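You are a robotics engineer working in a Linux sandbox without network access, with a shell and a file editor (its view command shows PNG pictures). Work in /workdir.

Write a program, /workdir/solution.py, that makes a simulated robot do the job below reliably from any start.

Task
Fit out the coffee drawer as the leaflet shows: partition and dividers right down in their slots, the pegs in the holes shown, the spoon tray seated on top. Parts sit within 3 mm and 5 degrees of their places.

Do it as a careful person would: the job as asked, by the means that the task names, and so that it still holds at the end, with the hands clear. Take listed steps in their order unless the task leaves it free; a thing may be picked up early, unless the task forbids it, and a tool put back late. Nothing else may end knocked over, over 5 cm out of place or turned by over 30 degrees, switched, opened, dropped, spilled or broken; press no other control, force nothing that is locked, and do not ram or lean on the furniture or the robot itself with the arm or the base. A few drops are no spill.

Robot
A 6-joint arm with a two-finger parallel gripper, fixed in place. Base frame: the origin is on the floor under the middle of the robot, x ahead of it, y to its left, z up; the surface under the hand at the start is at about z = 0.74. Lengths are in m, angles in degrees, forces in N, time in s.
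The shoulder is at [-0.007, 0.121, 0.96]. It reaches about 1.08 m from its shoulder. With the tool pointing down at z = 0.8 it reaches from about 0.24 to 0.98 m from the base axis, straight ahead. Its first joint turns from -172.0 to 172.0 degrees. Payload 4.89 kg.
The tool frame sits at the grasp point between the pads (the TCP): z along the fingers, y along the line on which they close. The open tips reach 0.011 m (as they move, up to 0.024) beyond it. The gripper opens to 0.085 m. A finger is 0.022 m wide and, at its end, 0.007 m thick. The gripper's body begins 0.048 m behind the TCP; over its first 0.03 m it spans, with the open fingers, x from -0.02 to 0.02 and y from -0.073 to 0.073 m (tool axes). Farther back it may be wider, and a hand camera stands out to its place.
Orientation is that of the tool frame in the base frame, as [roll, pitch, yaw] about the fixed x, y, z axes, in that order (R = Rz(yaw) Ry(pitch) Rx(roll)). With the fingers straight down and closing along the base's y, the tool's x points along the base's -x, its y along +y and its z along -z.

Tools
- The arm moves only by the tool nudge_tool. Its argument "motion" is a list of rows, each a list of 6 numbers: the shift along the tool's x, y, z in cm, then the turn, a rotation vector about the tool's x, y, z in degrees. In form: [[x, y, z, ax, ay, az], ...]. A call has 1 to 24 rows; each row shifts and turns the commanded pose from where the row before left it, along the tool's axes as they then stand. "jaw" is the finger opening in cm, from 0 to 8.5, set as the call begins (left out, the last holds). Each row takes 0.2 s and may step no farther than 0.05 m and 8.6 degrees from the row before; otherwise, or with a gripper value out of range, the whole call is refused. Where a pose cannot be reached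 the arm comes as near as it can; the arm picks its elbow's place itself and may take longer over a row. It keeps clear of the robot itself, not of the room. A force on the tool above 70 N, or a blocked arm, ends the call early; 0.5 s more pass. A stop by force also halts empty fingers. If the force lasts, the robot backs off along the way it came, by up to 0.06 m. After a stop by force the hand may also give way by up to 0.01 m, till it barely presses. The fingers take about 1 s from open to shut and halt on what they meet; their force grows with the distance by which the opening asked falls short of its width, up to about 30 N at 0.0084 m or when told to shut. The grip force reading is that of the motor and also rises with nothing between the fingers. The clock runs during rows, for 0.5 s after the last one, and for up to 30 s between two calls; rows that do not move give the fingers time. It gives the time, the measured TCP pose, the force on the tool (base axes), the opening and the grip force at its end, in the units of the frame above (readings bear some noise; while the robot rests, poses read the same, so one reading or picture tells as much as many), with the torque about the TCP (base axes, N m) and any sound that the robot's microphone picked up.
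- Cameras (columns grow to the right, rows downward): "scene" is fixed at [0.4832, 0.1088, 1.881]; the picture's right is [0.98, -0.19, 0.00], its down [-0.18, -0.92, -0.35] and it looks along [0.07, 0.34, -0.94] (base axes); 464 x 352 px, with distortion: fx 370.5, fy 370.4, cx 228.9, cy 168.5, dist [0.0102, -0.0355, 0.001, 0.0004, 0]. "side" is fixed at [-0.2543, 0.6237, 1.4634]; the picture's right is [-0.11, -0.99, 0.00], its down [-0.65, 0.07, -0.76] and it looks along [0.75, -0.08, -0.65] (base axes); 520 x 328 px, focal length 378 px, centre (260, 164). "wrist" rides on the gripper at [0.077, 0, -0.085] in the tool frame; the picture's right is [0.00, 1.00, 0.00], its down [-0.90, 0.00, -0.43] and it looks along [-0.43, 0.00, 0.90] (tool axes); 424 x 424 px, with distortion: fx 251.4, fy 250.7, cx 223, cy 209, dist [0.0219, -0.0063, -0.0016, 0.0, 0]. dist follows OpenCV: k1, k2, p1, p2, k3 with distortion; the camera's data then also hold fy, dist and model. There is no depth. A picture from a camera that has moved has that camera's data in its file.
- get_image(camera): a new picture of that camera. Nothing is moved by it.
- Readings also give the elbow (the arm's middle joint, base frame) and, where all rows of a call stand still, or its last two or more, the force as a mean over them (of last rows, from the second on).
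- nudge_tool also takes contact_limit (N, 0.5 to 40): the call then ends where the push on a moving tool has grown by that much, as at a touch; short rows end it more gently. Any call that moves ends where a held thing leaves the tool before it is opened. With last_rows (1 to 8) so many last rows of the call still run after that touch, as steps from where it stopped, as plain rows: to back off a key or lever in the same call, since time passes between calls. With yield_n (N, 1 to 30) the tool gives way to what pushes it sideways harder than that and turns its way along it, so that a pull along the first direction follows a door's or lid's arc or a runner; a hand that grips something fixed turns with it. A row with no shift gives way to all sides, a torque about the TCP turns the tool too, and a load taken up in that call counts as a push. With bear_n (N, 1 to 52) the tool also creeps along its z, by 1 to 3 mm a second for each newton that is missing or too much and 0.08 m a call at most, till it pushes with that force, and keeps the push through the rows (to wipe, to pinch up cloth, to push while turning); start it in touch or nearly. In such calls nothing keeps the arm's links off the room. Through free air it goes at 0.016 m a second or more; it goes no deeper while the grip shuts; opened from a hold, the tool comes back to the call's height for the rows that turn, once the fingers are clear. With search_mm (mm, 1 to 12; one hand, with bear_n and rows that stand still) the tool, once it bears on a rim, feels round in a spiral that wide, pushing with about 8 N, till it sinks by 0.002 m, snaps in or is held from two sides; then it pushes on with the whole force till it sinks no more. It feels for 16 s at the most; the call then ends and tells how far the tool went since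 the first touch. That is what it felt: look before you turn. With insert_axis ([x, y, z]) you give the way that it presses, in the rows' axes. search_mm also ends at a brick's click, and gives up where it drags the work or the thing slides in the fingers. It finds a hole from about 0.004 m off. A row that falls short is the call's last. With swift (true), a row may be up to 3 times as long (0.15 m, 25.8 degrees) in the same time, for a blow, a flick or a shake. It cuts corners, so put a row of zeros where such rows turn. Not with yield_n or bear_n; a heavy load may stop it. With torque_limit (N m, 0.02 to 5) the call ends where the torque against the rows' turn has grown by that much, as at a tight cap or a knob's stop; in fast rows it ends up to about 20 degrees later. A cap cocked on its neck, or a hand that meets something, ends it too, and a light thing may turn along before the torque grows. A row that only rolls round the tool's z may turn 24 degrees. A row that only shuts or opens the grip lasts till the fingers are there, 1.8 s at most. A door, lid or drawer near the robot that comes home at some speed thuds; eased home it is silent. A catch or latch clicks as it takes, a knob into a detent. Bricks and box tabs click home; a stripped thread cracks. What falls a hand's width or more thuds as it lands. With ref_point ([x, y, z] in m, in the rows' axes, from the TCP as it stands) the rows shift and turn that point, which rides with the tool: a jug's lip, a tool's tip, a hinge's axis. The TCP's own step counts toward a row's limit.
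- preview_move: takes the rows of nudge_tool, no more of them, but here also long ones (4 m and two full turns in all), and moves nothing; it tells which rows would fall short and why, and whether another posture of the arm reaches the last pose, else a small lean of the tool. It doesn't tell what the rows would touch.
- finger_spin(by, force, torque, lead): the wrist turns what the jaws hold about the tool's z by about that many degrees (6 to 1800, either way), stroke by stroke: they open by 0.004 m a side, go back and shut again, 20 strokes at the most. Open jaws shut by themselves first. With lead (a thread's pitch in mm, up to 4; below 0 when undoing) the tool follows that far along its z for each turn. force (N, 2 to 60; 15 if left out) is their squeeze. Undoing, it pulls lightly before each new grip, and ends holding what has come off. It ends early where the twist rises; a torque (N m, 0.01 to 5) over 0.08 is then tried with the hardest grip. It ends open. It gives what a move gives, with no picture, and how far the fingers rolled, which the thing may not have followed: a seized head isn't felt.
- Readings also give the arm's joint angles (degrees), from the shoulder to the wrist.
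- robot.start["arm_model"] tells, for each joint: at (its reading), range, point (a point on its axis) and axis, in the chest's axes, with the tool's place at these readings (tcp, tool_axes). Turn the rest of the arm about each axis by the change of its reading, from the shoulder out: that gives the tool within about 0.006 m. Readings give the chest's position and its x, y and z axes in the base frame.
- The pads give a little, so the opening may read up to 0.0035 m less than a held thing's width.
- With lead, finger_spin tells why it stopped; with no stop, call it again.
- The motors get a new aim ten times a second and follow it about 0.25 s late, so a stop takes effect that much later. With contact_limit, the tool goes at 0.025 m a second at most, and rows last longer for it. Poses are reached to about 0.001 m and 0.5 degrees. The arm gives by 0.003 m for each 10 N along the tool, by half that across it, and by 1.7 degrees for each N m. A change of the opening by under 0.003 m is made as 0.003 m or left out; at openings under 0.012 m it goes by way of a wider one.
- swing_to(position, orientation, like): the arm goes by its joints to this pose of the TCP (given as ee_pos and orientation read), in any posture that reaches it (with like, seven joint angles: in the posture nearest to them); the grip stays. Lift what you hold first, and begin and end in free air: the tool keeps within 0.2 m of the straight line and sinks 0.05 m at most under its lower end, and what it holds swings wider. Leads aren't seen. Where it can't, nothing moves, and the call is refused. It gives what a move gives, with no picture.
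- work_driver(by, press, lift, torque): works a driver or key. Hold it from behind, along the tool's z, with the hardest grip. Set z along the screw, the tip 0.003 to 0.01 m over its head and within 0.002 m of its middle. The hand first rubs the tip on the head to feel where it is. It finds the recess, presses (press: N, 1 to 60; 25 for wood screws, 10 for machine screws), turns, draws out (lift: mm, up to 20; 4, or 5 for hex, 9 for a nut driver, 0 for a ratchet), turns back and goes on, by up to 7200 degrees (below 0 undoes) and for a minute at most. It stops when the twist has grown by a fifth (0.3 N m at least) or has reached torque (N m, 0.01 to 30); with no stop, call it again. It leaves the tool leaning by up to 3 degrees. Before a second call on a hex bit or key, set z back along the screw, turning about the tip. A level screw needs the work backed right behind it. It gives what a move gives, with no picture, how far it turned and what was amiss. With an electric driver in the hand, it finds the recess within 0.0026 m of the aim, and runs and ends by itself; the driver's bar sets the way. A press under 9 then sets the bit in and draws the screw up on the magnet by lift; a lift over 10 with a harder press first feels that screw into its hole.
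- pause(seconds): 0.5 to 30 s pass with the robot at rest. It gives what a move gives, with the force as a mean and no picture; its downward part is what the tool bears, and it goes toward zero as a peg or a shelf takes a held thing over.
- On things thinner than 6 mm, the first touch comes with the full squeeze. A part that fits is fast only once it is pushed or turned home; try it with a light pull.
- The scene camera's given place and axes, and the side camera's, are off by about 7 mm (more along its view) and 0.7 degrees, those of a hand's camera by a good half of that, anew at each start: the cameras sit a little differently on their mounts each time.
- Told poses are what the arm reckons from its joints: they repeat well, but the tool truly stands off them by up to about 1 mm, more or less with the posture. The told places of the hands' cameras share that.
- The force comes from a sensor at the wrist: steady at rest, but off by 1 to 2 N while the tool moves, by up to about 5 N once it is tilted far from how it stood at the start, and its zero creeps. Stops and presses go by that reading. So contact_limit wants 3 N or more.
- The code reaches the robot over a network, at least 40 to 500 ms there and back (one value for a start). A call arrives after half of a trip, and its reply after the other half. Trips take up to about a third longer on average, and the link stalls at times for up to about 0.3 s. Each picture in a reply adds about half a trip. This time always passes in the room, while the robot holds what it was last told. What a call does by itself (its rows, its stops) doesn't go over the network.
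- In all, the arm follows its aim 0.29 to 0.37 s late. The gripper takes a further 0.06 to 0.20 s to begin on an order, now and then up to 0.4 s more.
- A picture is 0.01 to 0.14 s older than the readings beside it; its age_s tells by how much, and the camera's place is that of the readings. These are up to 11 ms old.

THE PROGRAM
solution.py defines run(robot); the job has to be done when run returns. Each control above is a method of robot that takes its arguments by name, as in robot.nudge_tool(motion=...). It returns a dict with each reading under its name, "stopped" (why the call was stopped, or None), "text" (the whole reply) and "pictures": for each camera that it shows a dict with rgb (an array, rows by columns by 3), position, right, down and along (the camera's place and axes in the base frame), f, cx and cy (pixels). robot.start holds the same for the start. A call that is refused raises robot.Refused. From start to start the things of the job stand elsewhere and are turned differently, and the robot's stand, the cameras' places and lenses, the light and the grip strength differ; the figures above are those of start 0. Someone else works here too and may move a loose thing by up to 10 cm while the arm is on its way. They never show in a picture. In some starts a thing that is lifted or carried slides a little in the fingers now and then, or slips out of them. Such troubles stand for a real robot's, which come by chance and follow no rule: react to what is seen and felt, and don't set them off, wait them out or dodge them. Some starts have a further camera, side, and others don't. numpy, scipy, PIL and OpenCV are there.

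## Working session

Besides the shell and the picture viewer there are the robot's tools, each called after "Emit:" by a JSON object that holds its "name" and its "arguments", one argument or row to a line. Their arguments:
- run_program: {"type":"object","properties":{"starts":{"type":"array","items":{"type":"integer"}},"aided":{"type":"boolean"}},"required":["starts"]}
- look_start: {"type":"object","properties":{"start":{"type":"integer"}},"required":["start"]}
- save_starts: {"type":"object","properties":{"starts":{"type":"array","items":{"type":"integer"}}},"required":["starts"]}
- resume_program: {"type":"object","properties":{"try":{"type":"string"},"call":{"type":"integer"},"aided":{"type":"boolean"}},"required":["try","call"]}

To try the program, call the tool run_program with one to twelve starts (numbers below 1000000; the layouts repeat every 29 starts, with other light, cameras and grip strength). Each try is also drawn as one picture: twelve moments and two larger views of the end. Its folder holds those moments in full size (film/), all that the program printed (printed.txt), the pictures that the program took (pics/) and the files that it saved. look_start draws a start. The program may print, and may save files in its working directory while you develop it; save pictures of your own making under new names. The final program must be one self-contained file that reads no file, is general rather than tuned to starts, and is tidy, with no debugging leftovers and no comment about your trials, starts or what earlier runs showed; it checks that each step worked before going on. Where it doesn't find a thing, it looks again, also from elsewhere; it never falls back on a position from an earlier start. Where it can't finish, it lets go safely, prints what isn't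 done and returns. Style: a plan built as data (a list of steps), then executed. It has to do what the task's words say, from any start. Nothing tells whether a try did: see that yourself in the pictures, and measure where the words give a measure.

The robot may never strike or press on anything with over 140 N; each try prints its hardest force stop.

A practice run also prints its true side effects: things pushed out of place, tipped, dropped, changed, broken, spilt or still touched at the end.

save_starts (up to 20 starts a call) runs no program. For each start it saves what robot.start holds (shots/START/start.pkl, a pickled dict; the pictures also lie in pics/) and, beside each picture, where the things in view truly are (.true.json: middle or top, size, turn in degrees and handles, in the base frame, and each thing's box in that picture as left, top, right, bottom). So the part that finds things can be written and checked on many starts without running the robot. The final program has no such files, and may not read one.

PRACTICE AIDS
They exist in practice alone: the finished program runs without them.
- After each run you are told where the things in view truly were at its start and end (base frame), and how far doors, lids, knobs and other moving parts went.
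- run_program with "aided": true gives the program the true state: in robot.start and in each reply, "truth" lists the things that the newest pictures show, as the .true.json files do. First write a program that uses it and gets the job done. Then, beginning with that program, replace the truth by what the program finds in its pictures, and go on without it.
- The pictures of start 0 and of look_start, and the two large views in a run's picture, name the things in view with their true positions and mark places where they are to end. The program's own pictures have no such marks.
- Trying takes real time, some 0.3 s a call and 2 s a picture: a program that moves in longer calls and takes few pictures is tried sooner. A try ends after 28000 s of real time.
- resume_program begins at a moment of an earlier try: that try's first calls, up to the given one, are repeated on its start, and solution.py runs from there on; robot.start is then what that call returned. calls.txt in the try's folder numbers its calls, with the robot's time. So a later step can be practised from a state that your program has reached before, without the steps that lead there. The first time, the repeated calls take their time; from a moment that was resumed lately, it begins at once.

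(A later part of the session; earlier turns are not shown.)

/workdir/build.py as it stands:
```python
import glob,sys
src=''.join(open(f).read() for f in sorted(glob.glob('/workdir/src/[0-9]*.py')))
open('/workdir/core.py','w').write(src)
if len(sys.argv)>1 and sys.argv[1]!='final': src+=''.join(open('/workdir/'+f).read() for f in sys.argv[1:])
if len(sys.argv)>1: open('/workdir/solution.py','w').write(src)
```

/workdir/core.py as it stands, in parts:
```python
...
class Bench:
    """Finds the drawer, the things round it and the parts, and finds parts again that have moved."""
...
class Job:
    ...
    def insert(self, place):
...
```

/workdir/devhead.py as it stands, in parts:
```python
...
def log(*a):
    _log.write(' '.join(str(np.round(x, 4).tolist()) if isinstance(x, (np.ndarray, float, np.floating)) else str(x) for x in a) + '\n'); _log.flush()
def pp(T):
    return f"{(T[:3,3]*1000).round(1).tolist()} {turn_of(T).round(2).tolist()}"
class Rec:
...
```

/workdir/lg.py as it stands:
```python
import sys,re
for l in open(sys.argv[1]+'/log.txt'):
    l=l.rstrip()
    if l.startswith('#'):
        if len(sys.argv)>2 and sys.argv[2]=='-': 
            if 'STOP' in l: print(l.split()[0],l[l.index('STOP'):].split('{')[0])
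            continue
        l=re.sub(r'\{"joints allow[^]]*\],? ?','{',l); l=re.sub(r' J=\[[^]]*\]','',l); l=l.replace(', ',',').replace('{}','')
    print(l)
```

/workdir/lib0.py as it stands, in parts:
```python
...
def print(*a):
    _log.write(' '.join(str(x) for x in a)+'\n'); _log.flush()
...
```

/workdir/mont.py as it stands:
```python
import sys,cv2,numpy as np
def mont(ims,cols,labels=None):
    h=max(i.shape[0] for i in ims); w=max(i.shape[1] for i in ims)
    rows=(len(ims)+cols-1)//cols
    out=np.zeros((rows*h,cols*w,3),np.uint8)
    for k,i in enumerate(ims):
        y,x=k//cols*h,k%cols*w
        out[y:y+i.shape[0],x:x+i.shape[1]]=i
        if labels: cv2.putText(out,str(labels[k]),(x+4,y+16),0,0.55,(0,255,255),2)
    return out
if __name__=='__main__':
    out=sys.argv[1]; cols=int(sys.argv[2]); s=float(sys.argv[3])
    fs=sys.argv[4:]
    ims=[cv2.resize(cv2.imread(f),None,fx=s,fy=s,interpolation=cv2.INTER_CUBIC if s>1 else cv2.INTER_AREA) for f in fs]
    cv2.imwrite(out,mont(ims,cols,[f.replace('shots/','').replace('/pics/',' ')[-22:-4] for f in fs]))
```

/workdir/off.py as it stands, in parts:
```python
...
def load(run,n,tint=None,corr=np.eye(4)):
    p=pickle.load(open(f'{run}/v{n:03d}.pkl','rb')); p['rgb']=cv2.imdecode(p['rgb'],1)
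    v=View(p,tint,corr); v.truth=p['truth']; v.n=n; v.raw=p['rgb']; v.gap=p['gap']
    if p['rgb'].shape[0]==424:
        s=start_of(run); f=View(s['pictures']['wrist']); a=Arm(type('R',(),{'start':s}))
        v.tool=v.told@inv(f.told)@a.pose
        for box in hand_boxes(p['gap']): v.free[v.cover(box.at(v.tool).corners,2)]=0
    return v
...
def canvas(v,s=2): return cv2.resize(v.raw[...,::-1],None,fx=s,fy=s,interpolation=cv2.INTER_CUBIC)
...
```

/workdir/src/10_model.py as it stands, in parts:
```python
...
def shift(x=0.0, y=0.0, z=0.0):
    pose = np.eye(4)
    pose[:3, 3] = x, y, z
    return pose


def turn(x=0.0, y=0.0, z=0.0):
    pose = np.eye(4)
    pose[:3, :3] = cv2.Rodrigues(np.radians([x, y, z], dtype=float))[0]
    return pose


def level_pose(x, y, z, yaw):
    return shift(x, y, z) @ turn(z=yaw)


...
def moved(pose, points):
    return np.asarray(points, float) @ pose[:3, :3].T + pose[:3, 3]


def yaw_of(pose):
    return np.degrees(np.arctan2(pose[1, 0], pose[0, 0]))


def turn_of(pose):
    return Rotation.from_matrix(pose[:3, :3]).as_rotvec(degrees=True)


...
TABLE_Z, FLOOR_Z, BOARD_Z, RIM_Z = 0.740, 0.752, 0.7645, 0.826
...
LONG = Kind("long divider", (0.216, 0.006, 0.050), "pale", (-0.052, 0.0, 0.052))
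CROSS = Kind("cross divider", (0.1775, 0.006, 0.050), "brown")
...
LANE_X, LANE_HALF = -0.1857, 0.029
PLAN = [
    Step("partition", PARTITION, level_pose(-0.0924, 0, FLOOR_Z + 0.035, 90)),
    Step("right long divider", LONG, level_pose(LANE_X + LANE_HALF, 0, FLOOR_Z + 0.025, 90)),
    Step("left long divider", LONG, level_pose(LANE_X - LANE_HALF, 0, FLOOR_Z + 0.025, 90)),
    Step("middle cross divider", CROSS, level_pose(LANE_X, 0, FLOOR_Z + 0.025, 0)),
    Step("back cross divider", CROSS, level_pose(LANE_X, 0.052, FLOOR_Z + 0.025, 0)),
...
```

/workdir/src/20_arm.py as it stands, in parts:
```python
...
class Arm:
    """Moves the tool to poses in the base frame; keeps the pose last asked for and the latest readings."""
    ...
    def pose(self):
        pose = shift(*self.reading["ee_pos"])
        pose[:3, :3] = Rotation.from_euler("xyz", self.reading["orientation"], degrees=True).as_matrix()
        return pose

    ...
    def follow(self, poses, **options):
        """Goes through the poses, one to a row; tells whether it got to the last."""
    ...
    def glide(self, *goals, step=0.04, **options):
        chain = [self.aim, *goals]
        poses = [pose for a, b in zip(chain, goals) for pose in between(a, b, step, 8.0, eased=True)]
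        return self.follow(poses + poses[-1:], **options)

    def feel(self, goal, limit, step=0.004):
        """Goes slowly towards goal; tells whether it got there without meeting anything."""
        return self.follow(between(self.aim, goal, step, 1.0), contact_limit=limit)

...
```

View /workdir/runs/012_start1/film.png

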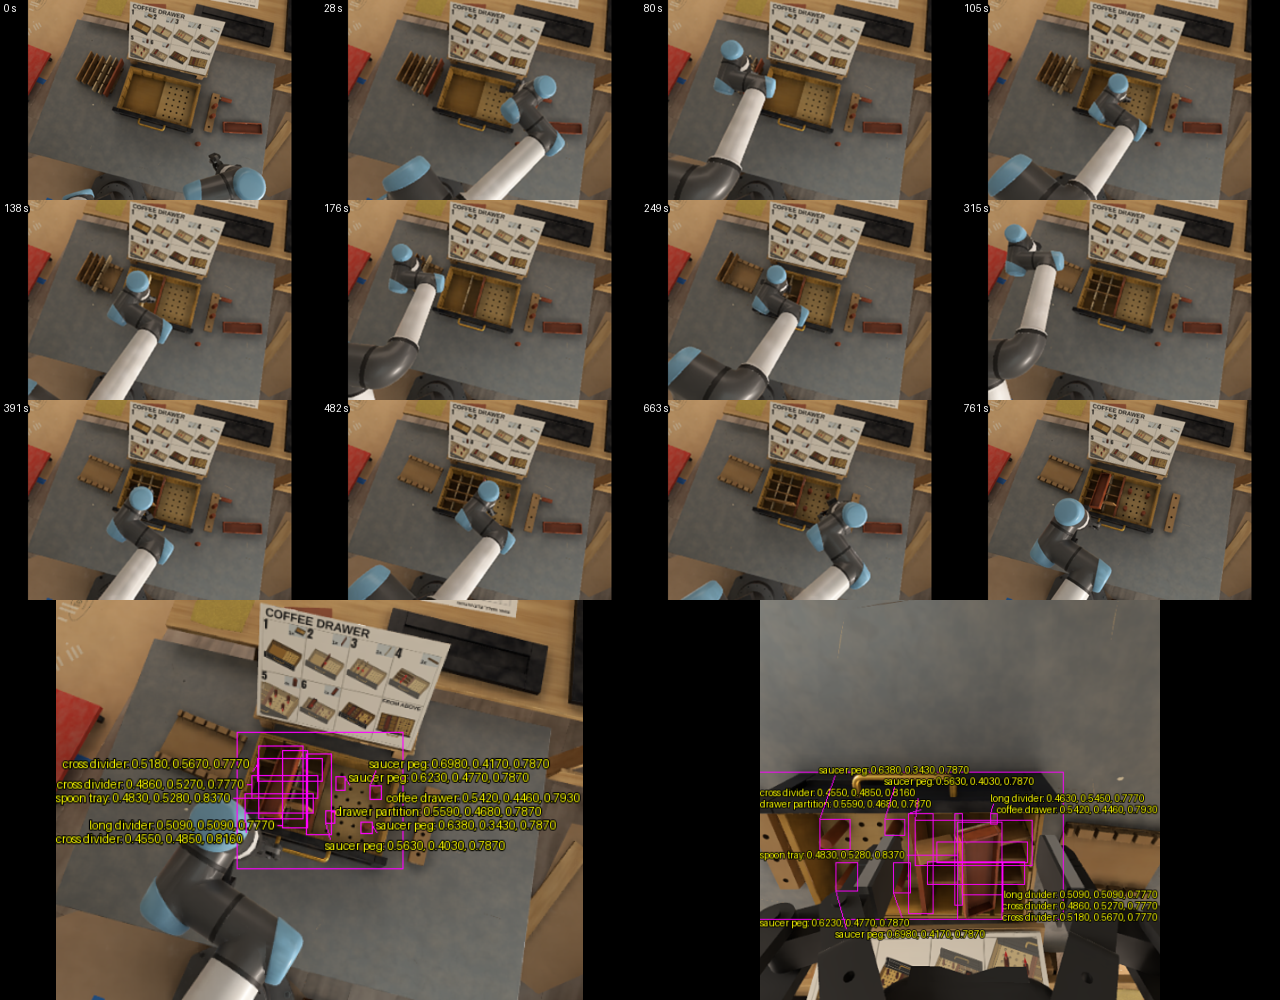

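```bash
cd /workdir && python3 lg.py runs/012_start1 | sed -n '/^#157 /,/^#182 /p' | cut -c1-260; python3 mont.py v/a.png 3 1.3 runs/012_start1/pics/*16[4]* runs/012_start1/pics/*20[35]* 2>&1 | tail -1; ls runs/012_start1/pics | head
```

```text
#157 nudge rows=1 {'jaw': 2.0} t=310.9 p=[0.5198,0.5499,0.9541] o=[-179.7,15.1,-83.3] F=[0.5,-1.2,0.8] M=[0.12,0.07,0.02] gap=0.02 g=0.0  {'mean force': [0.36,-1.18,0.84],"joints allow a turn about the tool's z of": [230.0,-110.0]}
#158 nudge rows=17  t=315.2 p=[0.25,0.7941,0.8503] o=[-179.9,0.2,-136.0] F=[0.2,-0.3,0.4] M=[0.04,0.03,0.02] gap=0.02 g=0.2  
#159 image wrist
seen [0.0, 0.3, 0.0] [0.0, 0.0, 0.09] 1.0 347
#160 nudge rows=10 {'contact_limit': 6} t=318.5 p=[0.2502,0.7942,0.8033] o=[-179.9,0.2,-136.0] F=[-0.2,0.1,0.7] M=[0.01,0.01,0.02] gap=0.02 g=0.1  
#161 nudge rows=1 {'jaw': 0.0} t=320.2 p=[0.2501,0.7942,0.8031] o=[-179.9,0.2,-136.0] F=[-0.4,0.2,0.9] M=[0.02,0.02,0.0] gap=0.0059 g=27.9  {'mean force': [-0.47,0.14,0.87],"joints allow a turn about the tool's z of": [150.0,-190.0]}
#162 nudge rows=3  t=321.7 p=[0.2499,0.7942,0.8335] o=[-179.9,0.2,-136.0] F=[-0.5,0.1,-1.3] M=[-0.01,-0.06,0.0] gap=0.0059 g=27.0  
#163 nudge rows=20  t=326.8 p=[0.4235,0.5089,0.9162] o=[179.9,0.3,141.7] F=[-0.5,0.3,-0.7] M=[-0.04,-0.05,0.01] gap=0.0059 g=27.6  
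#164 image wrist
inhand [0.3, 0.5, -0.0] [0.0, -0.0, -0.02] 0.8589 140 | [0.6, 0.5, 2.2] [0.0, -0.72, -0.01] 0.8773
#165 nudge rows=5  t=329.1 p=[0.4503,0.4878,0.8872] o=[179.9,0.3,141.7] F=[-0.3,0.0,-0.1] M=[0.02,-0.05,0.03] gap=0.0059 g=27.7  
#166 nudge rows=3  t=330.6 p=[0.4504,0.4878,0.8873] o=[179.9,0.3,141.7] F=[-0.5,0.2,0.1] M=[0.0,-0.07,0.03] gap=0.0059 g=27.3  {'mean force': [-0.41,0.05,0.04],"joints allow a turn about the tool's z of": [90.0,-250.0]}
#167 nudge rows=5 {'contact_limit': 14} t=332.5 p=[0.4485,0.49,0.8694] o=[179.8,0.4,141.7] F=[-6.5,4.9,4.6] M=[-0.05,-0.1,-0.08] gap=0.0059 g=27.5  
#168 nudge rows=3  t=334.0 p=[0.4485,0.49,0.8692] o=[179.8,0.3,141.7] F=[-6.7,4.8,5.1] M=[-0.03,-0.12,-0.08] gap=0.0059 g=27.5  {'mean force': [-6.69,4.94,4.89],"joints allow a turn about the tool's z of": [90.0,-250.0]}
  stage 0.056 True 60.1 [7.9, -0.1, -4.9] [-0.01, -0.06, 0.11]
#169 nudge rows=4 {'contact_limit': 14} t=335.7 p=[0.4473,0.4912,0.8601] o=[179.8,0.3,141.6] F=[-7.0,2.2,15.1] M=[-0.05,0.02,-0.08] gap=0.0059 g=27.8  
#170 nudge rows=3  t=337.2 p=[0.4474,0.4913,0.8598] o=[179.7,0.3,141.6] F=[-7.0,2.6,14.5] M=[-0.07,-0.03,-0.09] gap=0.0059 g=27.5  {'mean force': [-6.97,2.55,14.99],"joints allow a turn about the tool's z of": [90.0,-250.0]}
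  stage 0.042 True 50.7 [6.6, -2.2, -15.0] [0.08, -0.01, 0.12]
#171 nudge rows=4 {'contact_limit': 14} t=339.2 p=[0.4479,0.4912,0.8538] o=[179.6,0.5,141.4] F=[-2.9,0.4,1.8] M=[-0.03,-0.07,0.03] gap=0.0059 g=27.6 STOP stopped in row 4: the force on the tool changed by as much as was asked; the commanded pose now lies on th
#172 nudge rows=3  t=340.7 p=[0.4478,0.4909,0.854] o=[179.5,0.3,141.4] F=[-2.9,2.5,2.4] M=[0.0,-0.16,0.06] gap=0.0059 g=27.5  {'mean force': [-2.66,1.99,2.26],"joints allow a turn about the tool's z of": [90.0,-250.0]}
  stage 0.029 False 44.9 [3.0, 0.1, -2.2] [-0.06, -0.07, -0.03]
lowered (0, 0) 44.9018
#173 nudge rows=3  t=342.2 p=[0.449,0.4895,0.8575] o=[-180.0,0.3,141.3] F=[-0.5,0.2,-0.6] M=[-0.01,-0.05,0.01] gap=0.0059 g=28.2  
#174 nudge rows=3  t=343.7 p=[0.451,0.4873,0.8574] o=[-180.0,0.3,141.3] F=[-0.3,0.3,-0.2] M=[-0.07,-0.03,0.0] gap=0.0059 g=27.9  
#175 nudge rows=1 {'contact_limit': 14} t=344.8 p=[0.4511,0.4873,0.855] o=[180.0,0.8,141.2] F=[-0.9,-0.1,3.1] M=[-0.18,-0.27,-0.04] gap=0.0059 g=26.8  
#176 nudge rows=3  t=346.3 p=[0.4511,0.4873,0.8549] o=[180.0,0.8,141.2] F=[-0.6,0.2,3.4] M=[-0.23,-0.23,-0.03] gap=0.0059 g=27.3  {'mean force': [-0.55,0.1,3.24],"joints allow a turn about the tool's z of": [90.0,-250.0]}
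  stage 0.042 True 45.8 [0.1, -0.0, -3.2] [0.08, -0.27, 0.06]
#177 nudge rows=4 {'contact_limit': 14} t=348.0 p=[0.4509,0.4881,0.8417] o=[180.0,0.6,141.2] F=[-2.8,1.2,3.6] M=[-0.11,-0.24,-0.02] gap=0.0059 g=27.6  
#178 nudge rows=3  t=349.5 p=[0.451,0.4881,0.8415] o=[180.0,0.6,141.2] F=[-2.4,1.3,3.4] M=[-0.09,-0.2,-0.01] gap=0.0059 g=27.4  {'mean force': [-2.51,1.28,3.28],"joints allow a turn about the tool's z of": [90.0,-250.0]}
  stage 0.029 True 32.4 [2.4, -0.4, -3.2] [-0.01, -0.16, 0.04]
#179 nudge rows=4 {'contact_limit': 14} t=351.1 p=[0.4508,0.4883,0.8407] o=[-179.9,0.6,141.3] F=[-2.0,1.3,2.6] M=[-0.12,-0.16,0.01] gap=0.0059 g=27.4 STOP stopped in row 4: the force on the tool changed by as much as was asked; the commanded pose now lies on t
#180 nudge rows=3  t=352.6 p=[0.451,0.4876,0.8411] o=[179.9,0.6,141.3] F=[0.4,2.6,2.6] M=[-0.08,-0.15,0.06] gap=0.0059 g=28.1  {'mean force': [-0.48,2.05,2.53],"joints allow a turn about the tool's z of": [90.0,-250.0]}
  stage 0.017 False 32.0 [1.3, 1.5, -2.5] [0.01, -0.11, -0.03]
lowered (1.2, 0) 32.0018
#181 nudge rows=3  t=354.1 p=[0.4515,0.4872,0.8439] o=[-180.0,0.3,141.3] F=[-0.4,0.0,-0.5] M=[-0.01,-0.04,0.0] gap=0.0059 g=27.4  
#182 nudge rows=3  t=355.6 p=[0.4496,0.4884,0.844] o=[-180.0,0.3,141.2] F=[0.6,0.7,-0.5] M=[-0.01,-0.07,-0.07] gap=0.0059 g=27.7  

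000_scene.json
000_scene.png
000_side.json
000_side.png
000_wrist.json
000_wrist.png
002_wrist.json
002_wrist.png
005_wrist.json
005_wrist.png
```

```bash
cd /workdir && cat > /tmp/a.py <<'E'
import sys; sys.path.insert(0,'/workdir')
from off import *
run='runs/012_start1'
fs=[]
for n in (138,164,159,203,205,154):
    v=load(run,n); cv2.imwrite(f'v/t{n}.png',canvas(v,1.5)); fs.append(f'v/t{n}.png')
    if n in(164,203): print(n,[(t['name'],t.get('middle'),t.get('turn')) if 0 else t for t in v.truth if 'cross' in str(t) or 'partition' in str(t)])
E
python3 /tmp/a.py; python3 mont.py v/a.png 3 1 v/t138.png v/t164.png v/t159.png v/t203.png v/t205.png v/t154.png
```

```text
164 [{'name': 'drawer partition', 'centre': [0.559, 0.468, 0.787], 'size': [0.216, 0.009, 0.07], 'yaw': 51.0, 'tilt': 0, 'foot_top_z': [0.752, 0.822]}, {'name': 'cross divider', 'centre': [0.485, 0.527, 0.777], 'size': [0.178, 0.006, 0.05], 'yaw': -39.0, 'tilt': 0, 'foot_top_z': [0.752, 0.802]}, {'name': 'cross divider', 'centre': [0.518, 0.567, 0.777], 'size': [0.178, 0.006, 0.05], 'yaw': -38.0, 'tilt': 0, 'foot_top_z': [0.752, 0.802]}, {'name': 'cross divider', 'centre': [0.427, 0.506, 0.884], 'size': [0.178, 0.006, 0.05], 'yaw': -38.0, 'tilt': 0, 'foot_top_z': [0.859, 0.909]}]
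203 [{'name': 'drawer partition', 'centre': [0.559, 0.468, 0.787], 'size': [0.216, 0.009, 0.07], 'yaw': 51.0, 'tilt': 0, 'foot_top_z': [0.752, 0.822]}, {'name': 'cross divider', 'centre': [0.485, 0.526, 0.777], 'size': [0.178, 0.006, 0.05], 'yaw': -39.0, 'tilt': 1, 'foot_top_z': [0.752, 0.802]}, {'name': 'cross divider', 'centre': [0.518, 0.567, 0.777], 'size': [0.178, 0.006, 0.05], 'yaw': -39.0, 'tilt': 1, 'foot_top_z': [0.752, 0.802]}, {'name': 'cross divider', 'centre': [0.454, 0.484, 0.816], 'size': [0.178, 0.006, 0.05], 'yaw': -39.0, 'tilt': 20, 'foot_top_z': [0.762, 0.87]}]
```

View /workdir/v/a.png

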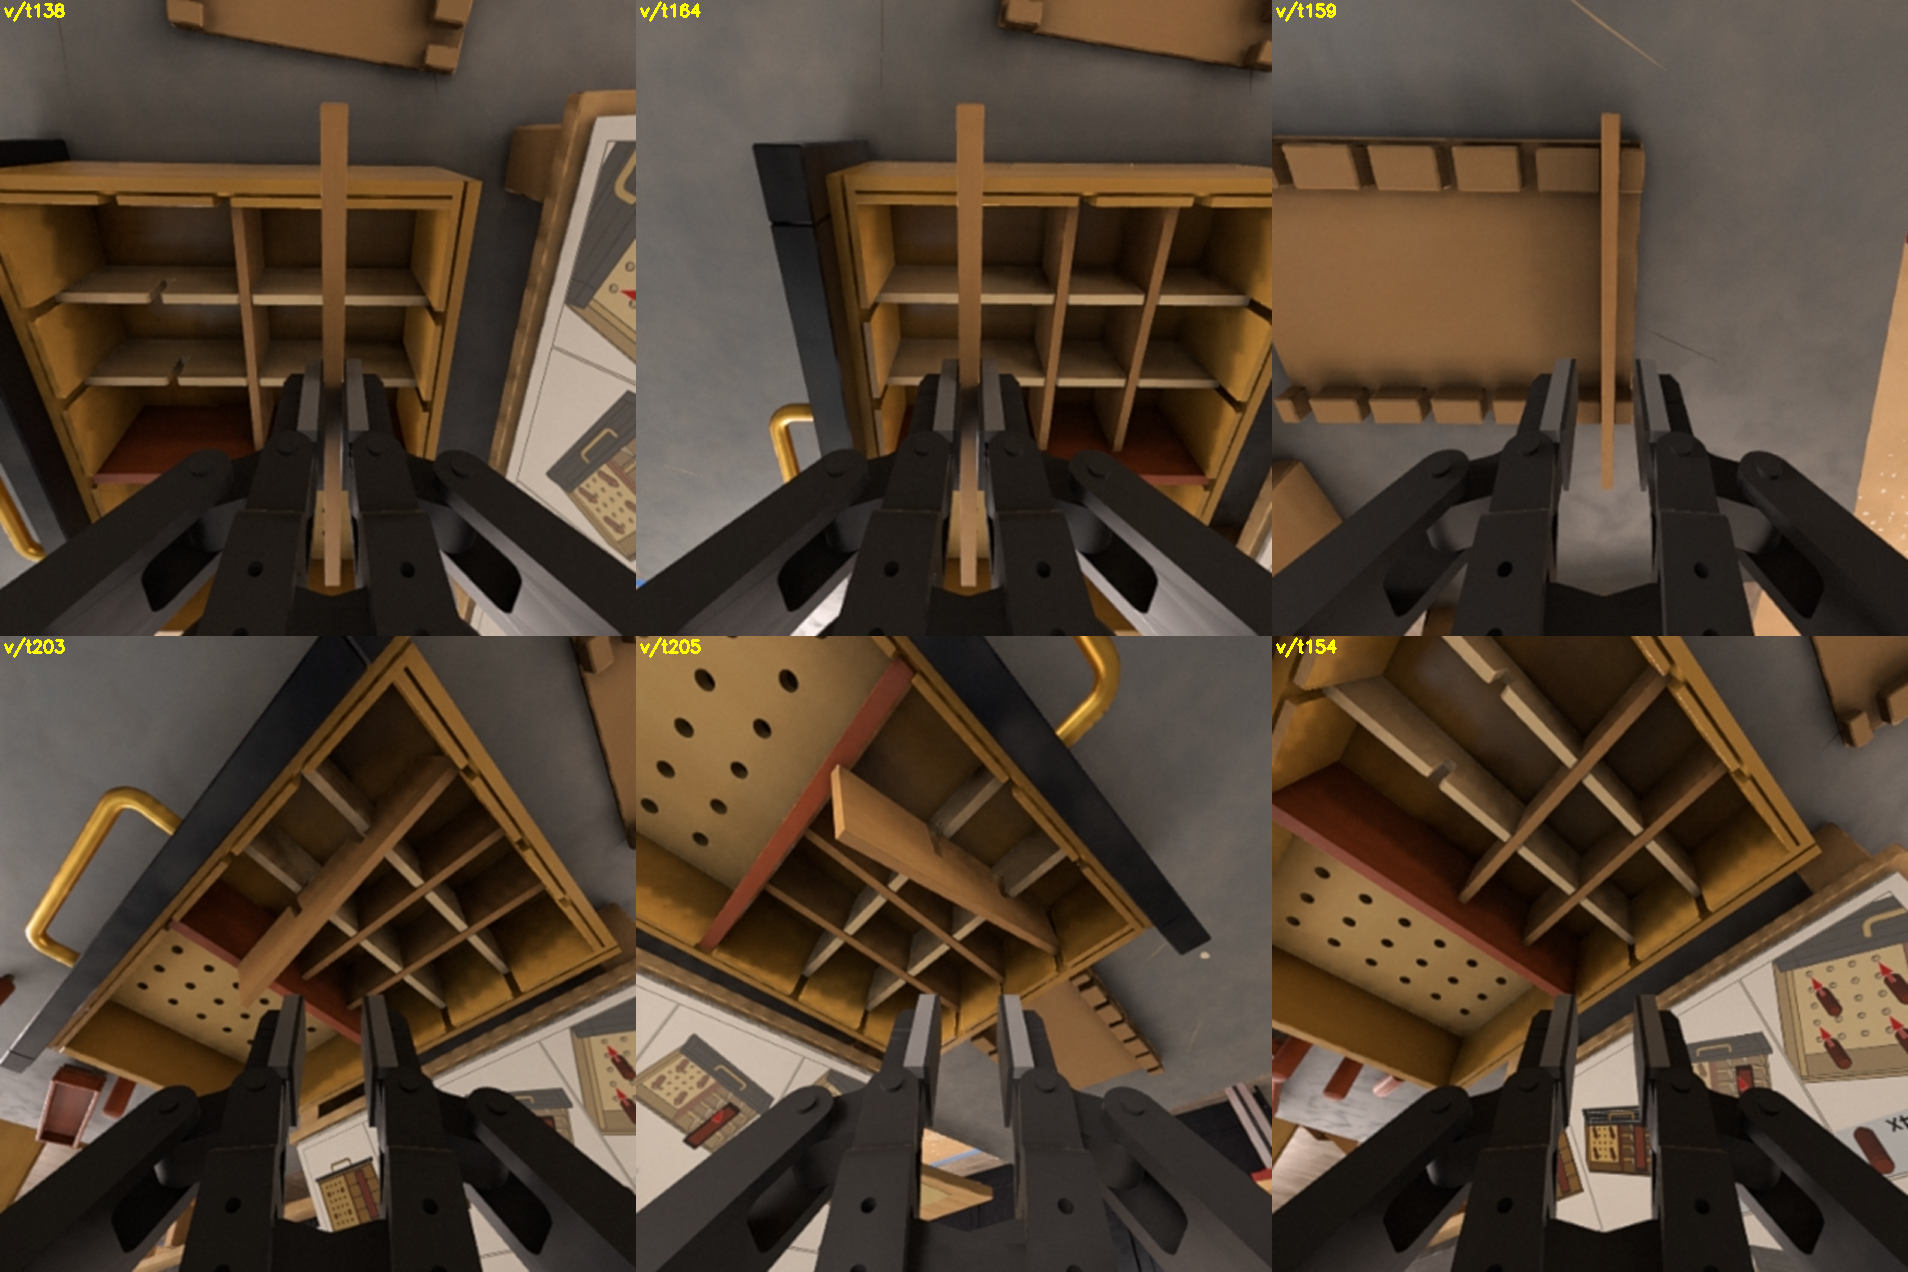

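```bash
cd /workdir && sed -n '1,8p' runs/012_start1/calls.txt | cut -c1-150; grep -n "326.8\|330.6\|329.1" runs/012_start1/calls.txt | cut -c1-200; python3 lg.py runs/012_start1 | sed -n '/^#39 /,/^#44 /p;/^#63 /,/^#68 /p' | cut -c1-130; cat x_ins.py | head -50
```

```text
1 4.3 s nudge_tool
2 4.6 s get_image
3 9.8 s nudge_tool
4 10.0 s get_image
5 13.3 s nudge_tool
6 13.5 s get_image
7 16.8 s nudge_tool
8 17.0 s get_image
163:163 326.8 s nudge_tool
165:165 329.1 s nudge_tool
166:166 330.6 s nudge_tool
330:330 616.9 s nudge_tool
#39 nudge rows=16  t=92.3 p=[0.5234,0.4249,0.9251] o=[179.9,0.0,-128.6] F=[-0.4,0.0,-0.8] M=[0.01,-0.02,0.01] gap=0.0088 g=28.6  
#40 image wrist
inhand [0.2, 0.3, 0.0] [-0.0, 0.0, -0.12] 0.9873 155 | [-0.2, 0.4, -0.8] [-0.0, 0.78, -0.09] 1.0
#41 nudge rows=5  t=94.6 p=[0.5448,0.4519,0.8924] o=[179.9,0.0,-128.6] F=[-0.8,0.3,-0.5] M=[-0.06,-0.08,0.01] gap=0.0088 g=28.6  
#42 nudge rows=3  t=96.1 p=[0.5448,0.4518,0.8924] o=[179.9,0.0,-128.6] F=[-0.7,0.4,-0.6] M=[-0.07,-0.07,0.0] gap=0.0088 g=28.2  {'
#43 nudge rows=5 {'contact_limit': 14} t=98.0 p=[0.545,0.4516,0.8751] o=[179.9,-0.1,-128.6] F=[-0.2,0.2,-0.5] M=[-0.09,-0.03,0.05]
#44 nudge rows=3  t=99.5 p=[0.545,0.4516,0.8751] o=[179.9,-0.1,-128.6] F=[0.0,0.1,-0.4] M=[-0.05,-0.01,0.04] gap=0.0088 g=29.1  {'
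#63 nudge rows=15  t=137.8 p=[0.4721,0.4646,0.9063] o=[-180.0,-0.1,-128.6] F=[-0.4,0.2,-0.4] M=[-0.02,-0.02,0.01] gap=0.0059 g=27.
#64 image wrist
inhand [-0.0, 0.3, 0.0] [-0.0, -0.0, -0.13] 0.8916 222 | [-0.4, 0.3, -0.4] [-0.0, 1.11, -0.13] 0.8956
#65 nudge rows=5  t=140.1 p=[0.4935,0.4923,0.8735] o=[179.9,0.2,-128.6] F=[-0.5,0.0,-0.2] M=[0.0,-0.06,0.01] gap=0.0059 g=27.9  
#66 nudge rows=3  t=141.6 p=[0.4935,0.4923,0.8735] o=[179.9,0.2,-128.6] F=[-0.5,0.2,0.0] M=[-0.02,-0.06,0.02] gap=0.0059 g=27.7  {
#67 nudge rows=5 {'contact_limit': 14} t=143.5 p=[0.4939,0.4921,0.857] o=[179.9,0.2,-128.6] F=[-0.4,0.1,-0.2] M=[-0.02,-0.08,0.0] 
#68 nudge rows=3  t=145.0 p=[0.4939,0.4921,0.8569] o=[179.9,0.2,-128.6] F=[-0.5,0.2,-0.1] M=[-0.03,-0.08,-0.01] gap=0.0059 g=27.6 

def run(robot):
    robot = Rec(robot)
    try:
        arm = Arm(robot)
        P = arm.pose; log(pp(P))
        top = P[2, 3] - (0.072 + 0.005 + 0.002)   # tool z when seated
        def st(tag, ok):
            r = arm.reading; R = arm.pose[:3, :3].T
            log('S', tag, ok, 'h', round((arm.pose[2, 3] - top) * 1000, 1), 'off', (inv(P) @ arm.pose)[:2, 3].round(4) * 1000, 'F', (R @ arm.force).round(1), 'M', (R @ r['moment']).round(2))
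        arm.rest(3); st('free', 1)
        for dx, dy, yaw, lim, depth in ((0, 0.005, 0, 4, 0.03), (0, 0.0025, 0, 15, 0.025), (0, -0.0015, 0, 15, 0.025), (0, 0, 1.0, 15, 0.025), (0.0015, 0, 0, 15, 0.025), (0.004, 0, 0, 15, 0.022)):
            Q = P @ shift(dx, dy, 0) @ turn(z=yaw)
            arm.glide(Q)
            for d in np.arange(0.010, depth + 1e-4, 0.003):
                ok = arm.feel(Q @ shift(z=d), lim); 
                if ok: arm.rest(2)
                st((dx, dy, yaw), ok)
                if not ok: break
            if dx > 0.003: robot.get_image(camera='wrist')
            arm.glide(Q)
        robot.get_image(camera='wrist')
    except Exception:
        log(_tb.format_exc()); print(_tb.format_exc())
```

```bash
cd /workdir && cat > x_ends.py <<'E'
def run(robot):
    robot = Rec(robot)
    try:
        arm = Arm(robot)
        drawer = level_pose(.6302, .4108, 0, -38.72)
        cross = arm.pose[2, 3] > 0.88
        kind = CROSS if cross else LONG
        place = drawer @ (level_pose(LANE_X, -0.052, FLOOR_Z + 0.025, 0) if cross else level_pose(LANE_X + LANE_HALF, 0, FLOOR_Z + 0.025, 90))
        P0 = shift(z=0.076 if cross else 0.072) @ place @ shift(x=-0.0008 * cross)
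        held = inv(arm.pose) @ P0
        L, _, H = kind.half
        for s, h in ((1, 0.064 if cross else 0.069), (-1, 0.069)):
            corner = shift(s * L, 0, -H)
            def tool(dx, hh, pitch=4):
                return place @ corner @ shift(s * dx, 0, hh) @ turn(y=s * pitch) @ inv(corner) @ inv(held)
            def st(tag):
                load = arm.load() - zero
                c = (inv(place @ corner) @ arm.pose @ held @ corner)
                log('S', s, tag, 'corner', pp(c), 'F', (place[:3, :3].T @ load[:3]).round(1), 'M', (place[:3, :3].T @ load[3:]).round(2))
            arm.glide(tool(-0.004, 0.082))
            zero = arm.load()
            arm.feel(tool(-0.004, h), 4); st('down')
            for rep in range(2):
                ok = arm.feel(tool(0.005, h), 3, 0.001); st(('felt', ok))
                arm.glide(tool(-0.004, h)); st('back')
            for dx in np.arange(-0.002, 0.0045, 0.001):
                arm.follow([tool(dx, h)]); st(round(dx * 1000))
                if norm(arm.reading['mean force'] - zero[:3]) > 5: break
            arm.glide(tool(-0.004, h), tool(-0.004, 0.082))
        robot.get_image(camera='wrist')
    except Exception:
        log(_tb.format_exc()); print(_tb.format_exc())
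E
python3 build.py devhead.py x_ends.py
```

```text
(no output)
```

Emit:
{"name": "resume_program", "arguments": {
  "try": "012_start1",
  "call": 166,
  "aided": true
}}

```text
start 1: the program ran to its end; ended at 404 s after 49 calls; force stops 0; side effects: cd cross2 is still touched; picture: runs/013_start1/film.png
truly, at the start (base frame, m): coffee drawer middle [0.541, 0.446, 0.793], turned -39.0 degrees; drawer partition middle [0.378, 0.667, 0.781], turned 44.0 degrees; long divider middle [0.353, 0.693, 0.771], turned 44.0 degrees; long divider middle [0.328, 0.719, 0.771], turned 44.0 degrees; cross divider middle [0.303, 0.745, 0.771], turned 44.0 degrees; cross divider middle [0.278, 0.771, 0.771], turned 44.0 degrees; cross divider middle [0.253, 0.797, 0.771], turned 44.0 degrees; saucer peg middle [0.644, 0.175, 0.774], turned -176.0 degrees; saucer peg middle [0.773, 0.272, 0.783], turned -39.0 degrees; saucer peg middle [0.807, 0.314, 0.783], turned -39.0 degrees; saucer peg middle [0.888, 0.326, 0.751], turned -129.0 degrees; spoon tray middle [0.897, 0.156, 0.754], turned -116.0 degrees; drilled peg block middle [0.79, 0.293, 0.75], turned -39.0 degrees
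truly, at the end (base frame, m): coffee drawer middle [0.541, 0.446, 0.793], turned -39.0 degrees; drawer partition middle [0.559, 0.468, 0.787], turned 51.0 degrees; long divider middle [0.508, 0.509, 0.777], turned 51.0 degrees; long divider middle [0.463, 0.545, 0.777], turned 51.0 degrees; cross divider middle [0.485, 0.527, 0.777], turned -39.0 degrees; cross divider middle [0.518, 0.567, 0.777], turned -38.0 degrees; cross divider middle [0.456, 0.483, 0.868], turned -38.0 degrees; saucer peg middle [0.644, 0.175, 0.774], turned -176.0 degrees; saucer peg middle [0.773, 0.272, 0.783], turned -39.0 degrees; saucer peg middle [0.807, 0.314, 0.783], turned -39.0 degrees; saucer peg middle [0.888, 0.326, 0.751], turned -129.0 degrees; spoon tray middle [0.897, 0.156, 0.754], turned -116.0 degrees; slotted divider holder middle [0.315, 0.732, 0.75], turned -46.0 degrees; leaflet middle [0.716, 0.681, 0.949], turned -37.0 degrees; drilled peg block middle [0.79, 0.293, 0.75], turned -39.0 degrees
```

Emit:
{"name": "resume_program", "arguments": {
  "try": "012_start1",
  "call": 66,
  "aided": true
}}

```text
start 1: the program ran to its end; ended at 224 s after 55 calls; force stops 0; side effects: cd long0 is still touched; picture: runs/014_start1/film.png
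truly, at the start (base frame, m): coffee drawer middle [0.541, 0.446, 0.793], turned -39.0 degrees; drawer partition middle [0.378, 0.667, 0.781], turned 44.0 degrees; long divider middle [0.353, 0.693, 0.771], turned 44.0 degrees; long divider middle [0.328, 0.719, 0.771], turned 44.0 degrees; cross divider middle [0.303, 0.745, 0.771], turned 44.0 degrees; cross divider middle [0.278, 0.771, 0.771], turned 44.0 degrees; cross divider middle [0.253, 0.797, 0.771], turned 44.0 degrees; saucer peg middle [0.644, 0.175, 0.774], turned -176.0 degrees; saucer peg middle [0.773, 0.272, 0.783], turned -39.0 degrees; saucer peg middle [0.807, 0.314, 0.783], turned -39.0 degrees; saucer peg middle [0.888, 0.326, 0.751], turned -129.0 degrees; spoon tray middle [0.897, 0.156, 0.754], turned -116.0 degrees; drilled peg block middle [0.79, 0.293, 0.75], turned -39.0 degrees
truly, at the end (base frame, m): coffee drawer middle [0.541, 0.446, 0.793], turned -39.0 degrees; drawer partition middle [0.559, 0.468, 0.787], turned 51.0 degrees; long divider middle [0.508, 0.51, 0.869], turned 51.0 degrees; long divider middle [0.328, 0.719, 0.771], turned 44.0 degrees; cross divider middle [0.303, 0.745, 0.771], turned 44.0 degrees; cross divider middle [0.278, 0.771, 0.771], turned 44.0 degrees; cross divider middle [0.253, 0.797, 0.771], turned 44.0 degrees; saucer peg middle [0.644, 0.175, 0.774], turned -176.0 degrees; saucer peg middle [0.773, 0.272, 0.783], turned -39.0 degrees; saucer peg middle [0.807, 0.314, 0.783], turned -39.0 degrees; saucer peg middle [0.888, 0.326, 0.751], turned -129.0 degrees; spoon tray middle [0.897, 0.156, 0.754], turned -116.0 degrees; leaflet middle [0.716, 0.681, 0.949], turned -37.0 degrees; slotted divider holder middle [0.315, 0.733, 0.75], turned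 -46.0 degrees; drilled peg block middle [0.79, 0.293, 0.75], turned -39.0 degrees
```

```bash
cd /workdir && for r in runs/013* runs/014*; do echo $r; python3 lg.py $r - | grep -v STOP | cut -c1-150; done
```

```text
runs/013_start1
S 1 down corner [-4.6, -0.2, 64.1] [-0.23, 4.0, 0.01] F [-0.4, -0.2, 0.7] M [0.03, -0.02, -0.01]
S 1 ('felt', False) corner [-1.8, -0.4, 64.0] [-0.23, 4.4, -0.09] F [-0.5, 0.5, 1.0] M [-0.03, -0.04, -0.02]
S 1 back corner [-3.9, 0.1, 64.0] [-0.23, 4.3, -0.09] F [0.2, 0.1, 0.7] M [-0.0, 0.05, -0.02]
S 1 ('felt', False) corner [-1.7, 0.0, 64.0] [-0.13, 4.1, -0.1] F [-1.0, 0.2, 0.5] M [-0.05, 0.08, -0.02]
S 1 back corner [-3.9, 0.2, 64.7] [-0.13, 3.9, -0.1] F [0.2, 0.1, 0.4] M [-0.0, 0.06, 0.0]
S 1 -2 corner [-1.8, -0.1, 64.7] [-0.13, 3.9, -0.1] F [-0.0, 0.0, 0.8] M [-0.03, 0.04, 0.0]
S 1 -1 corner [-1.6, 0.2, 64.5] [-0.13, 4.1, -0.1] F [-2.5, -0.3, 1.5] M [0.02, 0.12, -0.03]
S 1 0 corner [-1.7, 0.2, 64.3] [-0.13, 4.4, 0.0] F [-3.1, -0.1, 1.7] M [-0.05, 0.13, -0.04]
S 1 1 corner [-1.6, 0.0, 64.3] [-0.04, 4.6, 0.1] F [-5.8, 0.4, 2.4] M [0.02, 0.21, 0.0]
S -1 down corner [4.2, 0.4, 70.1] [0.13, -3.9, 0.1] F [0.5, 0.2, 0.3] M [-0.04, 0.07, 0.0]
S -1 ('felt', True) corner [-4.9, -0.3, 70.5] [0.13, -3.9, 0.1] F [0.9, -0.0, -0.2] M [0.02, 0.15, 0.0]
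S -1 back corner [4.1, 0.4, 70.1] [0.13, -3.9, 0.1] F [-0.1, -0.2, -0.1] M [0.05, -0.01, -0.03]
S -1 ('felt', True) corner [-4.9, -0.3, 70.3] [0.13, -3.9, 0.1] F [0.7, -0.3, -0.1] M [0.05, 0.09, -0.02]
S -1 back corner [4.0, 0.4, 70.3] [0.13, -3.9, 0.1] F [-0.2, -0.1, -0.3] M [0.01, -0.07, -0.01]
S -1 -2 corner [2.1, -0.0, 70.2] [0.13, -3.9, 0.1] F [0.3, -0.1, -0.2] M [0.01, 0.05, -0.01]
S -1 -1 corner [1.2, -0.3, 70.1] [0.13, -3.9, 0.1] F [0.3, 0.1, 0.1] M [-0.04, 0.0, -0.02]
S -1 0 corner [0.4, -0.0, 70.7] [0.13, -3.9, 0.1] F [0.8, -0.4, 0.1] M [0.05, 0.11, 0.01]
S -1 1 corner [-0.5, -0.3, 70.6] [0.13, -3.9, 0.1] F [0.6, -0.2, -0.1] M [0.04, 0.14, 0.0]
S -1 2 corner [-1.6, -0.5, 70.4] [0.13, -3.9, 0.1] F [0.6, -0.3, -0.4] M [0.09, 0.1, 0.0]
S -1 3 corner [-2.7, 0.2, 70.5] [0.13, -3.9, 0.1] F [0.7, 0.2, -0.2] M [-0.05, 0.11, -0.01]
S -1 4 corner [-3.5, -0.0, 71.3] [0.13, -3.9, 0.1] F [0.7, -0.2, -0.3] M [0.05, 0.09, -0.04]
runs/014_start1
S 1 down corner [-4.2, 0.1, 70.1] [-0.01, 4.0, 0.0] F [0.2, 0.4, 1.1] M [-0.06, -0.0, 0.04]
S 1 ('felt', False) corner [2.6, -0.2, 70.0] [-0.01, 4.0, 0.0] F [-0.6, 0.3, 1.0] M [-0.1, -0.03, 0.01]
S 1 back corner [-4.0, 0.1, 69.6] [-0.01, 4.0, 0.0] F [0.4, 0.0, 1.0] M [0.04, 0.07, 0.0]
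S 1 ('felt', False) corner [2.9, 0.2, 70.4] [-0.01, 4.0, 0.0] F [-0.2, 0.3, 0.7] M [-0.07, -0.03, 0.02]
S 1 back corner [-4.1, -0.3, 70.3] [-0.01, 4.0, 0.0] F [0.5, -0.3, 1.0] M [0.05, 0.02, 0.0]
S 1 -2 corner [-2.0, 0.4, 70.4] [-0.01, 4.0, 0.0] F [0.1, 0.0, 0.7] M [-0.01, 0.02, 0.0]
S 1 -1 corner [-1.0, -0.4, 70.2] [-0.01, 4.0, 0.0] F [-0.2, 0.1, 0.7] M [-0.05, -0.0, 0.02]
S 1 0 corner [0.0, 0.1, 70.3] [-0.01, 4.0, 0.0] F [-0.6, 0.3, 0.6] M [-0.1, -0.08, 0.04]
S 1 1 corner [1.0, 0.1, 69.9] [-0.01, 4.0, 0.0] F [-0.1, 0.5, 0.9] M [-0.07, 0.01, 0.02]
S 1 2 corner [1.9, 0.4, 70.7] [-0.01, 4.0, 0.0] F [-0.1, 0.6, 0.6] M [-0.11, -0.0, 0.03]
S 1 3 corner [3.0, -0.3, 70.9] [-0.01, 4.0, 0.0] F [-0.7, 0.2, 0.8] M [-0.06, -0.0, 0.0]
S 1 4 corner [3.0, -0.3, 70.8] [-0.01, 4.1, -0.1] F [-3.2, -0.0, 1.8] M [-0.11, 0.03, 0.0]
S -1 down corner [4.5, -0.6, 70.9] [-0.29, -4.0, -0.01] F [0.3, -0.4, 0.5] M [0.04, 0.06, 0.02]
S -1 ('felt', False) corner [-2.1, -0.7, 70.8] [-0.19, -4.0, -0.01] F [0.9, -0.6, 0.2] M [0.06, 0.1, -0.01]
S -1 back corner [3.6, -0.3, 70.7] [-0.29, -4.0, -0.01] F [-0.1, -0.4, 0.2] M [0.06, 0.01, -0.02]
S -1 ('felt', False) corner [-2.7, -0.1, 71.6] [-0.29, -4.0, -0.01] F [0.5, -0.5, 0.6] M [0.07, 0.1, -0.02]
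S -1 back corner [3.7, -0.1, 71.6] [-0.29, -4.0, -0.01] F [-0.2, -0.4, -0.4] M [0.03, -0.02, -0.02]
S -1 -2 corner [2.0, -0.4, 71.3] [-0.29, -4.0, -0.01] F [0.2, -0.7, -0.5] M [0.07, 0.03, -0.02]
S -1 -1 corner [1.1, -0.9, 71.2] [-0.29, -4.0, -0.01] F [0.4, -0.5, -0.3] M [0.06, 0.07, 0.0]
S -1 0 corner [-0.1, -0.0, 71.3] [-0.29, -4.0, -0.01] F [0.3, -0.4, -0.0] M [0.08, 0.06, 0.0]
S -1 1 corner [-1.3, -0.3, 71.1] [-0.29, -4.0, -0.01] F [0.2, -0.2, -0.0] M [0.0, 0.08, -0.01]
S -1 2 corner [-2.2, -0.7, 70.9] [-0.29, -4.0, -0.01] F [0.2, -0.3, -0.0] M [0.02, 0.03, -0.01]
S -1 3 corner [-3.1, -0.0, 72.0] [-0.29, -4.0, -0.01] F [1.7, -0.6, 0.3] M [0.09, 0.08, -0.02]
S -1 4 corner [-3.2, -0.1, 72.1] [-0.19, -4.0, -0.01] F [3.8, -0.2, 2.1] M [0.05, 0.09, -0.05]
```

```bash
cd /workdir && cat > /tmp/a.py <<'E'
import sys; sys.path.insert(0,'/workdir')
from off import *
run='runs/012_start1'
D=level_pose(.6302,.4108,0,-38.72)
for n in (35,40,59,64,83,88,107,112,133,138,159,164,213,233,253,297):
    v=load(run,n)
    c=[(norm(moved(inv(v.tool),t['centre'])),t) for t in v.truth if 'centre' in t]
    d,t=min(c,key=lambda x:x[0])
    print(n,t['name'],(moved(inv(v.tool),t['centre'])*1000).round(1),t.get('tilt'),round(t['yaw']-yaw_of(v.tool),1), (moved(inv(D),t['centre'])*1000).round(1))
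v=load(run,355)
for t in v.truth: print(t['name'],(moved(inv(D),t['centre'])*1000).round(1),t.get('tilt'),t['yaw'])
E
python3 /tmp/a.py; python3 lg.py runs/012_start1 | sed -n '/^#133 /,/^#141 /p;/^#107 /,/^#115 /p' | cut -c1-100
```

```text
35 drawer partition [-21.5  -1.6  80.5] 0 179.9 [-357.    42.1  781. ]
40 drawer partition [-21.3  -0.8  33.3] 0 179.6 [-91.6 -34.7 892. ]
59 long divider [-21.8  -2.3  71.1] 0 179.9 [-392.8   46.8  771. ]
64 long divider [-21.7  -0.5  24.6] 0 179.6 [-156.4  -35.4  882. ]
83 long divider [-22.1  -1.8  72.2] 0 180.0 [-428.6   51.4  771. ]
88 long divider [-21.4   0.   25.7] 0 179.6 [-214.8  -36.1  883. ]
107 cross divider [-3.1 -1.5 73.5] 0 179.9 [-464.3   56.1  771. ]
112 cross divider [-3.8  0.2 26.1] 0 -180.6 [-219.4   -0.   884. ]
133 cross divider [-3.7 -0.9 79.4] 0 179.8 [-500.1   60.7  771. ]
138 cross divider [-4.4  0.2 33.3] 0 -179.7 [-219.4   51.2  884. ]
159 cross divider [-4.1  0.5 79.7] 0 180.0 [-535.9   65.4  771. ]
164 cross divider [-4.3  0.2 32.3] 0 -179.7 [-218.1  -52.8  884. ]
213 saucer peg [-1.8 -0.2 31.3] 1 119.9 [-44.8  47.6 840. ]
233 saucer peg [-0.8  0.5 31.4] 1 -240.1 [ 52.   48.3 840. ]
253 saucer peg [-1.4 -0.  30. ] 0 327.6 [-44.  -47.8 840. ]
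297 saucer peg [-3.7  0.2 28.7] 2 254.8 [ 51.9 -49.1 838. ]
coffee drawer [-91.6 -28.3 793. ] 0 -39.0
drawer partition [-9.13e+01  1.00e-01  7.87e+02] 0 51.0
long divider [-1.561e+02 -6.000e-01  7.770e+02] 0 51.0
long divider [-214.6   -1.3  777. ] 0 51.0
cross divider [-185.3   -0.9  777. ] 0 -39.0
cross divider [-185.2   51.7  777. ] 0 -39.0
cross divider [-183.3  -53.1  816. ] 20 -39.0
saucer peg [-47.6 -48.1 787. ] 0 152.0
saucer peg [-47.   47.1 787. ] 0 -53.0
saucer peg [ 49.   47.2 787. ] 0 -69.0
saucer peg [ 48.5 -48.  787. ] 0 171.0
spoon tray [367.5 -31.9 754. ] 0 -116.0
drilled peg block [200.4   7.1 750. ] 0 -39.0
leaflet [-102.1  264.5  949. ] 0 -37.0
#107 image wrist
seen [0.1, 0.3, 0.0] [0.0, 0.0, 0.05] 1.0 360
#108 nudge rows=10 {'contact_limit': 6} t=220.5 p=[0.2998,0.744,0.7966] o=[180.0,-0.1,-135.9] F=[-0.
#109 nudge rows=1 {'jaw': 0.0} t=222.2 p=[0.2998,0.744,0.7966] o=[180.0,-0.1,-135.9] F=[-0.2,0.2,0.3
#110 nudge rows=3  t=223.7 p=[0.3001,0.7442,0.827] o=[180.0,-0.1,-135.9] F=[-0.2,0.1,-0.7] M=[0.01,-
#111 nudge rows=20  t=228.8 p=[0.4561,0.5502,0.91] o=[179.9,-0.2,141.6] F=[-0.6,0.0,-0.6] M=[0.0,-0.
#112 image wrist
inhand [0.0, 0.6, 0.0] [-0.0, 0.0, -0.01] 0.8313 138 | [0.1, 0.6, 0.9] [0.0, 0.03, 0.0] 0.8354
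#113 nudge rows=5  t=231.1 p=[0.4827,0.5285,0.8808] o=[179.9,-0.2,141.6] F=[0.1,0.3,-0.1] M=[-0.02,0
#114 nudge rows=3  t=232.6 p=[0.4827,0.5285,0.8809] o=[179.9,-0.2,141.6] F=[0.1,-0.2,0.0] M=[0.04,0.
#115 nudge rows=5 {'contact_limit': 14} t=234.5 p=[0.4828,0.529,0.8614] o=[179.8,-0.2,141.6] F=[0.1,
#133 image wrist
seen [-0.2, 0.4, 0.0] [0.0, 0.0, 0.11] 1.0 349
#134 nudge rows=10 {'contact_limit': 6} t=269.5 p=[0.2741,0.769,0.8035] o=[-179.9,0.1,-135.8] F=[-0.
#135 nudge rows=1 {'jaw': 0.0} t=271.0 p=[0.2741,0.769,0.8035] o=[-179.9,0.1,-135.8] F=[-0.9,0.0,0.6
#136 nudge rows=3  t=272.5 p=[0.2744,0.7691,0.8333] o=[-179.9,0.1,-135.8] F=[-0.6,-0.2,-1.4] M=[0.03
#137 nudge rows=20  t=277.6 p=[0.4877,0.5908,0.9168] o=[179.8,0.1,141.7] F=[-1.0,0.1,-0.8] M=[0.0,-0
#138 image wrist
inhand [-0.0, 0.5, 0.0] [0.0, 0.0, -0.05] 0.8476 139 | [0.4, 0.5, 2.5] [0.0, -0.71, -0.03] 0.8424
#139 nudge rows=5  t=279.9 p=[0.5144,0.5701,0.8879] o=[179.8,0.1,141.7] F=[-0.7,-0.6,-0.6] M=[0.1,-0
#140 nudge rows=3  t=281.4 p=[0.5143,0.5701,0.888] o=[179.8,0.1,141.7] F=[-0.4,-0.5,-0.6] M=[0.08,-0
#141 nudge rows=5 {'contact_limit': 14} t=283.3 p=[0.5147,0.5701,0.868] o=[179.8,0.0,141.7] F=[-0.4,
```

```bash
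cd /workdir
cat > x_drift.py <<'E'
note = log
_follow = Arm.follow
def follow(self, poses, **o):
    r = _follow(self, poses, **o)
    log('D', len(poses), o or '', ((self.pose[:3,3]-self.aim[:3,3])*1000).round(1), turn_of(self.pose@inv(self.aim)).round(2), round(self.reading['wrist_force'][2],1))
    return r
Arm.follow = follow
PLAN[:] = PLAN[:4]
Bench.missing = lambda s, k: 0
_run = run
def run(robot):
    try:
        _run(Rec(robot))
    except Exception:
        log(_tb.format_exc()); print(_tb.format_exc())
E
python3 build.py devhead.py x_drift.py
```

```text
(no output)
```

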